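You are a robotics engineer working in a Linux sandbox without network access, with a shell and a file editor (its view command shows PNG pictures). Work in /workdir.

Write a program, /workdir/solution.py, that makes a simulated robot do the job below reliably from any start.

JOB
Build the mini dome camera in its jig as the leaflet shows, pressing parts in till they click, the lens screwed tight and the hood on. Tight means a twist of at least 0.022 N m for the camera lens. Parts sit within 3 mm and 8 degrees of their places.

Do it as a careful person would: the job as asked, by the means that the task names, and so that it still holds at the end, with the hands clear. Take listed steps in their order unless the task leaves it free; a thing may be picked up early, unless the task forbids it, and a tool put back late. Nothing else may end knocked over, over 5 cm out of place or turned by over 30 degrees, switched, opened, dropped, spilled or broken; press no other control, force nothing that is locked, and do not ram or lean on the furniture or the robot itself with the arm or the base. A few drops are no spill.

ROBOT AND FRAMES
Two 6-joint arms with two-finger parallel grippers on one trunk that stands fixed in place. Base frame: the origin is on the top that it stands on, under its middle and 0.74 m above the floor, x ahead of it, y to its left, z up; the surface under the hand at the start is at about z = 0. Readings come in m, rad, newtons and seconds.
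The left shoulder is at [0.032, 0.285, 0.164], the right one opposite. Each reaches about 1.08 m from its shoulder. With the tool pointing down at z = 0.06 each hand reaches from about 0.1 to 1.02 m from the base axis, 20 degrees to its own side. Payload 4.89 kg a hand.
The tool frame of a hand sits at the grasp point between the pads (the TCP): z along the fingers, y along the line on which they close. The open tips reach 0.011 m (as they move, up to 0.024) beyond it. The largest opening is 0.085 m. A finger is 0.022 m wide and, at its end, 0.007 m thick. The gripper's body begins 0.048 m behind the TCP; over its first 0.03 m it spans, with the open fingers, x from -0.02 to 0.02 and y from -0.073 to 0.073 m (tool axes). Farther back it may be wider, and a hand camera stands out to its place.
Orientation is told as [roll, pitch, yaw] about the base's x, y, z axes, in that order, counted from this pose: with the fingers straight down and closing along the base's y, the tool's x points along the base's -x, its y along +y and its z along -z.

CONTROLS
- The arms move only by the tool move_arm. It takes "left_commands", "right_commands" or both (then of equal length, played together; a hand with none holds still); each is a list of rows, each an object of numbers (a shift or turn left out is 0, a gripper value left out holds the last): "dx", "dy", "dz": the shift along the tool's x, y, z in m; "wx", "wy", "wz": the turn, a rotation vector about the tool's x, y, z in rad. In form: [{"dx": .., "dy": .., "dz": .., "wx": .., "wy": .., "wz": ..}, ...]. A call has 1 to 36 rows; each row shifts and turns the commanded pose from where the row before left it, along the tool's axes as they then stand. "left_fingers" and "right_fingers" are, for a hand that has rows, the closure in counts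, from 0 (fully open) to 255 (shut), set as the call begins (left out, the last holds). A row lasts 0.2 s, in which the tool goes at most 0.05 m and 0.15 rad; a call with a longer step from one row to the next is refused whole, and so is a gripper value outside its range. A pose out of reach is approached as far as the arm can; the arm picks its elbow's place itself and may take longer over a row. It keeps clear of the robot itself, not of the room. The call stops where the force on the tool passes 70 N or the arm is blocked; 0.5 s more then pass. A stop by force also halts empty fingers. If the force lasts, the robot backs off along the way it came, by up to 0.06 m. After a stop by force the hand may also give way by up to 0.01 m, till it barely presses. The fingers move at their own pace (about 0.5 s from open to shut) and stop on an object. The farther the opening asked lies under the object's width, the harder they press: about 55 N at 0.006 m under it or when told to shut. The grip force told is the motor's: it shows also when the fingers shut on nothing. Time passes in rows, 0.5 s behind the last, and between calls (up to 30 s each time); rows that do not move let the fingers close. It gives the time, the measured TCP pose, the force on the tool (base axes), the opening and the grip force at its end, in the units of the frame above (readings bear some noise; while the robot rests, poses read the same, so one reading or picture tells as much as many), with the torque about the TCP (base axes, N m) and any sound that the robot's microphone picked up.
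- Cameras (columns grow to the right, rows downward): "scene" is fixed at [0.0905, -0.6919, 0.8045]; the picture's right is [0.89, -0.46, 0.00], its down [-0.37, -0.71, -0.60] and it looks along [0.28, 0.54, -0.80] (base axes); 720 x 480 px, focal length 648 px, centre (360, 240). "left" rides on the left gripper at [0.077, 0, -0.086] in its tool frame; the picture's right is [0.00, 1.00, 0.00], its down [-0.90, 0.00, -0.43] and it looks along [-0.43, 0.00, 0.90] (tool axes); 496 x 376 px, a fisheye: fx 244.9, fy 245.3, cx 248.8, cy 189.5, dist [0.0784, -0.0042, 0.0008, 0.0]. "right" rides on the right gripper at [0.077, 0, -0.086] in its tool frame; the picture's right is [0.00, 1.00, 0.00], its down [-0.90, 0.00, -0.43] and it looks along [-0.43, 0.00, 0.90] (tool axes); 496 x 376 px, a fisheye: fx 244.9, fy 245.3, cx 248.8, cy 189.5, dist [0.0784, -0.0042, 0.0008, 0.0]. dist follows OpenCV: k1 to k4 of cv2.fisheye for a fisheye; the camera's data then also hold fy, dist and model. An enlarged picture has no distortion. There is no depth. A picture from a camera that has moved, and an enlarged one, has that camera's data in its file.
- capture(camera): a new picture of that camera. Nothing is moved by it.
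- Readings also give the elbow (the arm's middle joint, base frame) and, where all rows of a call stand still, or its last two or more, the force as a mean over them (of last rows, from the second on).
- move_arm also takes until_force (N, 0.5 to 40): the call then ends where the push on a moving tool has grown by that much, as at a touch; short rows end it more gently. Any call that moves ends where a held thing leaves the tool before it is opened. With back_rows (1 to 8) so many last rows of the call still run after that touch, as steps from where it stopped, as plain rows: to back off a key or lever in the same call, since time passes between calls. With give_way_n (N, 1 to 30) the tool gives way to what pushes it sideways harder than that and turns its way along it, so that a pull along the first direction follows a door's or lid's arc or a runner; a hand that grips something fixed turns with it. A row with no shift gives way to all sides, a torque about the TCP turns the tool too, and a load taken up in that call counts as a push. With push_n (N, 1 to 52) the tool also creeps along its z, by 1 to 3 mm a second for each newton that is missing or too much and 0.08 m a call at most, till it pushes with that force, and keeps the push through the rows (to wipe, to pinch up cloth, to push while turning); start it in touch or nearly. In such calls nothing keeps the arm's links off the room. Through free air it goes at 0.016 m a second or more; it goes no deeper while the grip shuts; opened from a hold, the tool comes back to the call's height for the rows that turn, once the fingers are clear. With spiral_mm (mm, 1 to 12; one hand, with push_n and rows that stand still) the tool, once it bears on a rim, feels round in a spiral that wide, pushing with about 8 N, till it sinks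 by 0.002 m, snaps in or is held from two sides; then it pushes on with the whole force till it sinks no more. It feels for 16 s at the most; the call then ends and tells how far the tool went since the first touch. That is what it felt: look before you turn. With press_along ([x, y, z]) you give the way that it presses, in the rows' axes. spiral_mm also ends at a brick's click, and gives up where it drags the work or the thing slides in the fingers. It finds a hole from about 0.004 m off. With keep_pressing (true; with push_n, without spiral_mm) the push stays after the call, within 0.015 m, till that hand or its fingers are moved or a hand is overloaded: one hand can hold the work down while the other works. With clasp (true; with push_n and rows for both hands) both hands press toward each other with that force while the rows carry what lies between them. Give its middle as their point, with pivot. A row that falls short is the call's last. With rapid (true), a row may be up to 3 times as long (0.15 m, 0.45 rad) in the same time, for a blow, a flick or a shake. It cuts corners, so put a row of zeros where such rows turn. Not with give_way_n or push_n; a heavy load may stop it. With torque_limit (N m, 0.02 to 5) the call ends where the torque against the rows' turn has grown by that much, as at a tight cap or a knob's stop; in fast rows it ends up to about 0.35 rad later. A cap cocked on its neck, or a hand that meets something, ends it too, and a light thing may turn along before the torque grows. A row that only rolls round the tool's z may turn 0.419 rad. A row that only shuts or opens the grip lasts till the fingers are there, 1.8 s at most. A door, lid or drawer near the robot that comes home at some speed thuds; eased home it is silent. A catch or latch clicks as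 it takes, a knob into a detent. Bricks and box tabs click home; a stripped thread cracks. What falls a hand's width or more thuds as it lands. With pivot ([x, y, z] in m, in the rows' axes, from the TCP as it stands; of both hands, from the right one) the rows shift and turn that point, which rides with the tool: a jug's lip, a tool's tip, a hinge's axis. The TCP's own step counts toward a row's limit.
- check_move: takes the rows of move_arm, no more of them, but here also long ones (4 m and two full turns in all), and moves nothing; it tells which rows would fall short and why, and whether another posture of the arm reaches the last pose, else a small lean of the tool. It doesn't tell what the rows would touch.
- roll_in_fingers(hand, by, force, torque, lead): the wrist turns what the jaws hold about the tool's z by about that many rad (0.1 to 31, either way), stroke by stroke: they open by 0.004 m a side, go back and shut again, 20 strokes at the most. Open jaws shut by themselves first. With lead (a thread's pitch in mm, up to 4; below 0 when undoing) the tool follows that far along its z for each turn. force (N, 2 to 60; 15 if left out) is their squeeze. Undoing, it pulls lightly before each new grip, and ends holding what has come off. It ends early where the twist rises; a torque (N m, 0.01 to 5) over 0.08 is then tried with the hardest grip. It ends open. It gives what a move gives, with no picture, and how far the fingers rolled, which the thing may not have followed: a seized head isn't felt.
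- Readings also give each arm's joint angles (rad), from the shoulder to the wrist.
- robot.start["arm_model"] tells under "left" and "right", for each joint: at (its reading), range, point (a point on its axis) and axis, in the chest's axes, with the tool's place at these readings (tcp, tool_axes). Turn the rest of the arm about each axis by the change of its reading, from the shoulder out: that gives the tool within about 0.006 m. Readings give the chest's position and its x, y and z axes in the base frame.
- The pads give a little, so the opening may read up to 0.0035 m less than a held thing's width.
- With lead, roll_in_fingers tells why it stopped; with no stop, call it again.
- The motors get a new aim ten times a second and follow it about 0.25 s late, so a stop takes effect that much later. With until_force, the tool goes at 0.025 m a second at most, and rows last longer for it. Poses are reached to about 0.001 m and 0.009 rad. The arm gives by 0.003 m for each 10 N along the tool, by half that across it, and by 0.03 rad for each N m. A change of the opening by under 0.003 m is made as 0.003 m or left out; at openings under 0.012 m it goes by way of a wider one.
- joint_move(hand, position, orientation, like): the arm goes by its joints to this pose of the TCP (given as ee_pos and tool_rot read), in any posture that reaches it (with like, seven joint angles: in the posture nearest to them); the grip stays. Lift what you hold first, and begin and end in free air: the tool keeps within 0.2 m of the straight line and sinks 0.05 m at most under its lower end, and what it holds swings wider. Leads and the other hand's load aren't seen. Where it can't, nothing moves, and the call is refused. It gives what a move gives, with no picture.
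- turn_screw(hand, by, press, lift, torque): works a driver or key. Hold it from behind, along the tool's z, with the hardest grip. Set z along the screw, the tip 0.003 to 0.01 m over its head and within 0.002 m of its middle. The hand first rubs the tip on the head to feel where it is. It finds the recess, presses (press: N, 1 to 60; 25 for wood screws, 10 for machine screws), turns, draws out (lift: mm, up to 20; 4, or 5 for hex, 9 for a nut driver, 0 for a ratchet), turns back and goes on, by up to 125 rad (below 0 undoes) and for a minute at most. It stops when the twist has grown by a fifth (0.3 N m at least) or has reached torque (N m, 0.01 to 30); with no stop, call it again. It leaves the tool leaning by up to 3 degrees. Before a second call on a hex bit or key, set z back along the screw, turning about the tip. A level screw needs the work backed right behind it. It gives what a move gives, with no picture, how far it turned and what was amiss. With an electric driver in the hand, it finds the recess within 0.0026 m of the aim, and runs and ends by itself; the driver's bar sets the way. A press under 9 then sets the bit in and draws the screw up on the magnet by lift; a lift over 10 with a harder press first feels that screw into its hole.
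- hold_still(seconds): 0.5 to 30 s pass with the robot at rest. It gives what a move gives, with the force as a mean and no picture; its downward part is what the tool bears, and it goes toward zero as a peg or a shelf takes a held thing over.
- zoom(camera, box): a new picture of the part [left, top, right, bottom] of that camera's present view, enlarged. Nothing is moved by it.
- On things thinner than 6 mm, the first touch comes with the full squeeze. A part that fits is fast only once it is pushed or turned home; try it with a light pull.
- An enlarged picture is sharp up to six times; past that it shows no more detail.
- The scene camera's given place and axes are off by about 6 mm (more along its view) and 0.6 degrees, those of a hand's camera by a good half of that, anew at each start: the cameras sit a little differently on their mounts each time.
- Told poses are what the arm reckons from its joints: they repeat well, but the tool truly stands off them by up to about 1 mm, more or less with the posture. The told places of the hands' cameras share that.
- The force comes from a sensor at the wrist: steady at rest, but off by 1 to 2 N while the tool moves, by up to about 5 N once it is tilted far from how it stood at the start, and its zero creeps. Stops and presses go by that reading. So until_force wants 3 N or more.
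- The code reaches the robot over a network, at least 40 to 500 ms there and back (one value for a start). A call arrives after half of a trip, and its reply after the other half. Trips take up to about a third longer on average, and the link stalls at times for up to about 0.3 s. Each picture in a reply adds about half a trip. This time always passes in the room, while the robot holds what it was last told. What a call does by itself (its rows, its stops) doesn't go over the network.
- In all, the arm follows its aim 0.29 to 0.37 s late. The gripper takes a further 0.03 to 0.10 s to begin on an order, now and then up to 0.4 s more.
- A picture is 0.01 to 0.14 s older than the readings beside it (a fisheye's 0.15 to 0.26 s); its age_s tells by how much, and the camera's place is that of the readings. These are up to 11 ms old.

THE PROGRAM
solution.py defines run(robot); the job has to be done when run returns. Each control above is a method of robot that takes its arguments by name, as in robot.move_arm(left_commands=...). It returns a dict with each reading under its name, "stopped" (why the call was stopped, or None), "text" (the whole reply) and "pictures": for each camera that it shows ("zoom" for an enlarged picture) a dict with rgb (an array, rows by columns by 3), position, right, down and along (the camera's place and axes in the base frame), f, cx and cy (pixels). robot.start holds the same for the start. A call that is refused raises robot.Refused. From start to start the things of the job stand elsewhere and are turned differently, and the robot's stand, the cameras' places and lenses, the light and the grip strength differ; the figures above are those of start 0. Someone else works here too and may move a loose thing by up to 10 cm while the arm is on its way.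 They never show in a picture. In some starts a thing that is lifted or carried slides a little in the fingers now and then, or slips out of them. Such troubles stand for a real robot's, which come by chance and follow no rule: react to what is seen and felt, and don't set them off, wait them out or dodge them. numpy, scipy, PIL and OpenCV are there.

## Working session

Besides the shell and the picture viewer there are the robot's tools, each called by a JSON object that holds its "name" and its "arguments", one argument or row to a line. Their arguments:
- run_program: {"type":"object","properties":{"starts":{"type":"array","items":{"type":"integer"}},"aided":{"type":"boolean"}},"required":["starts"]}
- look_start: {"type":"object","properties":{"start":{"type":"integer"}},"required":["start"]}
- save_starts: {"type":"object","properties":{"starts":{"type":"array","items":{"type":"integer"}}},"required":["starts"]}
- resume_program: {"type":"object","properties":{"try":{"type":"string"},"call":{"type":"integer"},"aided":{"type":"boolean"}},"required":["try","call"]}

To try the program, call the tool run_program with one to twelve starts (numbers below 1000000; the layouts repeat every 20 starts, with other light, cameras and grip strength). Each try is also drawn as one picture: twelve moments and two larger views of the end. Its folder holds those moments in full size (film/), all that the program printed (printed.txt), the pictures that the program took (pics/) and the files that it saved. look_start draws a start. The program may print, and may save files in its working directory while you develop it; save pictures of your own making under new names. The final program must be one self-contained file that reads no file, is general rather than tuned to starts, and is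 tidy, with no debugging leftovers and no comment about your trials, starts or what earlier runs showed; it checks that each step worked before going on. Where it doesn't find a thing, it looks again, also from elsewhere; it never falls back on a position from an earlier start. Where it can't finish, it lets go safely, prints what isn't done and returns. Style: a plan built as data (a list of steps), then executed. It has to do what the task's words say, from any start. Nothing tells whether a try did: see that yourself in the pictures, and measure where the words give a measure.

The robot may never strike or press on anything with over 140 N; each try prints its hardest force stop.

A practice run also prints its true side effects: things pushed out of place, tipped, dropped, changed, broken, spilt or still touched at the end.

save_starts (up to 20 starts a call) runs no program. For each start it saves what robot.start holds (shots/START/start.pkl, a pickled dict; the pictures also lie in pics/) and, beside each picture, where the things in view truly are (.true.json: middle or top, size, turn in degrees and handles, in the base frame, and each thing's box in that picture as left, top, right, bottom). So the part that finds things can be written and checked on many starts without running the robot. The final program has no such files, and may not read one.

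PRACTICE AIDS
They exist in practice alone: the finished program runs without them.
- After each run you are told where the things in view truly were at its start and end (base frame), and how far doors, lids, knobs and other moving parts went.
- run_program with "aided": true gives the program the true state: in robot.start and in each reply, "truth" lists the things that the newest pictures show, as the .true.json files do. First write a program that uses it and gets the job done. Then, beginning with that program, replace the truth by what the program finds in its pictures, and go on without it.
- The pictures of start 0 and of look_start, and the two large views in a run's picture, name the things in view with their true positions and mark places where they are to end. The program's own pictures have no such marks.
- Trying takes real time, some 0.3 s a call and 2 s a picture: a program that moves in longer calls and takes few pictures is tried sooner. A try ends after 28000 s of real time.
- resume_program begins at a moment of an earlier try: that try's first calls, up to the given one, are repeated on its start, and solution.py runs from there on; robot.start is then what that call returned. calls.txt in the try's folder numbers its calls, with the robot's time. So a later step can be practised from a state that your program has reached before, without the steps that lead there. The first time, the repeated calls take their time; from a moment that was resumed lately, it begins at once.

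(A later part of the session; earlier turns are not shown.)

```bash
cd /workdir; for d in runs/067* runs/064*; do echo "== $d"; grep -vE "^(done|fitted)" $d/printed.txt | cut -c1-130 | tail -n 20; done; for d in runs/065* runs/066*; do echo "== $d"; ls $d; head -n 4 $d/printed.txt | cut -c1-160; done; grep -n truth dev/tail_p905.py | head -3
```

```text
== runs/067_start1004
The sealing ring is in.
The circuit board is in.
Setback: the fingers didn't get round the microphone.
The microphone is in.
The speaker is in.
The power module is in.
The pan ring is in.
The eyeball is in.
The image sensor is in.
The lamp ring is in.
The lens is tight, at a twist of 0.042 N m.
The lens is in.
The liner is in.
Setback: the hood slipped out of the fingers.
The hood is in.
== runs/067_start1005
The sealing ring is in.
The circuit board is in.
The microphone is in.
Setback: the fingers didn't get round the speaker.
The speaker is in.
The power module is in.
The pan ring is in.
The eyeball is in.
The image sensor is in.
The lamp ring is in.
The lens is tight, at a twist of 0.048 N m.
The lens is in.
The liner is in.
The hood is in.
== runs/067_start1007
Setback: the sealing ring slipped out of the fingers.
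The sealing ring is in.
The circuit board is in.
The microphone is in.
The speaker is in.
The power module is in.
The pan ring is in.
The eyeball is in.
The image sensor is in.
The lamp ring is in.
The lens is tight, at a twist of 0.048 N m.
The lens is in.
The liner is in.
The hood is in.
== runs/067_start1009
The sealing ring is in.
The circuit board is in.
The microphone is in.
Setback: the speaker slipped out of the fingers.
The speaker is in.
The power module is in.
Setback: the fingers didn't get round the pan ring.
The pan ring is in.
The eyeball is in.
The image sensor is in.
The lamp ring is in.
The lens is tight, at a twist of 0.048 N m.
The lens is in.
The liner is in.
The hood is in.
== runs/067_start1011
The sealing ring is in.
The circuit board is in.
The microphone is in.
The speaker is in.
The power module is in.
Setback: the fingers didn't get round the pan ring.
Setback: the pan ring slipped out of the fingers.
The pan ring is in.
Setback: the fingers didn't get round the eyeball.
The eyeball is in.
The image sensor is in.
The lamp ring is in.
The lens is tight, at a twist of 0.053 N m.
The lens is in.
The liner is in.
Setback: the hood slipped out of the fingers.
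The hood is in.
== runs/067_start1012
The sealing ring is in.
The circuit board is in.
The microphone is in.
The speaker is in.
The power module is in.
The pan ring is in.
The eyeball is in.
The image sensor is in.
The lamp ring is in.
Setback: the lens doesn't lie in its seat.
Setback: the lens doesn't go into its seat.
Setback: the lens doesn't go into its seat.
The lens is tight, at a twist of 0.060 N m.
The lens is in.
The liner is in.
The hood is in.
== runs/067_start1016
The sealing ring is in.
The circuit board is in.
The microphone is in.
The speaker is in.
The power module is in.
The pan ring is in.
The eyeball is in.
The image sensor is in.
The lamp ring is in.
The lens is tight, at a twist of 0.045 N m.
The lens is in.
The liner is in.
The hood is in.
== runs/067_start1018
The sealing ring is in.
The circuit board is in.
The microphone is in.
The speaker is in.
The power module is in.
Setback: the fingers didn't get round the pan ring.
The pan ring is in.
The eyeball is in.
The image sensor is in.
The lamp ring is in.
The lens is tight, at a twist of 0.042 N m.
The lens is in.
The liner is in.
The hood is in.
== runs/064_start900
The sealing ring is in.
The circuit board is in.
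The microphone is in.
The speaker is in.
The power module is in.
The pan ring is in.
The eyeball is in.
The image sensor is in.
The lamp ring is in.
The lens is tight, at a twist of 0.043 N m.
The lens is in.
The liner is in.
The hood is in.
== runs/064_start901
The sealing ring is in.
Setback: the circuit board slipped out of the fingers.
Setback: the circuit board slipped out of the fingers.
The circuit board is in.
The microphone is in.
The speaker is in.
The power module is in.
The pan ring is in.
The eyeball is in.
The image sensor is in.
The lamp ring is in.
The lens is tight, at a twist of 0.050 N m.
The lens is in.
The liner is in.
The hood is in.
== runs/064_start902
The sealing ring is in.
The circuit board is in.
The microphone is in.
The speaker is in.
Setback: the fingers didn't get round the power module.
The power module is in.
The pan ring is in.
The eyeball is in.
The image sensor is in.
The lamp ring is in.
The lens is tight, at a twist of 0.041 N m.
The lens is in.
The liner is in.
The hood is in.
== runs/064_start903
The sealing ring is in.
The circuit board is in.
Setback: the fingers didn't get round the microphone.
The microphone is in.
The speaker is in.
The power module is in.
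The pan ring is in.
The eyeball is in.
The image sensor is in.
The lamp ring is in.
The lens is tight, at a twist of 0.049 N m.
The lens is in.
The liner is in.
The hood is in.
== runs/064_start905
The sealing ring is in.
The circuit board is in.
The microphone is in.
The speaker is in.
The power module is in.
The pan ring is in.
The eyeball is in.
The image sensor is in.
The lamp ring is in.
The lens is tight, at a twist of 0.070 N m.
The lens is in.
The liner is in.
The hood is in.
== runs/064_start906
The sealing ring is in.
The circuit board is in.
The microphone is in.
The speaker is in.
The power module is in.
The pan ring is in.
The eyeball is in.
The image sensor is in.
The lamp ring is in.
The lens is tight, at a twist of 0.047 N m.
The lens is in.
The liner is in.
The hood is in.
== runs/064_start908
The sealing ring is in.
The circuit board is in.
The microphone is in.
The speaker is in.
The power module is in.
The pan ring is in.
The eyeball is in.
The image sensor is in.
The lamp ring is in.
The lens is tight, at a twist of 0.044 N m.
The lens is in.
The liner is in.
The hood is in.
== runs/064_start918
Setback: the sealing ring slipped out of the fingers.
The sealing ring is in.
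The circuit board is in.
The microphone is in.
Setback: the fingers didn't get round the speaker.
The speaker is in.
The power module is in.
The pan ring is in.
The eyeball is in.
The image sensor is in.
The lamp ring is in.
The lens is tight, at a twist of 0.058 N m.
The lens is in.
The liner is in.
The hood is in.
== runs/065_start905
calls.txt
film
film.png
printed.txt
solution.py
Traceback (most recent call last):
== runs/066_start905
calls.txt
film
film.png
pics
printed.txt
solution.py
left
idle 0.007 0.012 [-17.0, -96.0, -97.0, -97.0]
stroke 0 16.5
   0.003 0.003 1 0 [0.0, -1.0, 7.0] 
6:        r=robot.zoom(camera=arm.side,box=[150,100,350,300]); T={t['name']:t for t in r['truth']}
```

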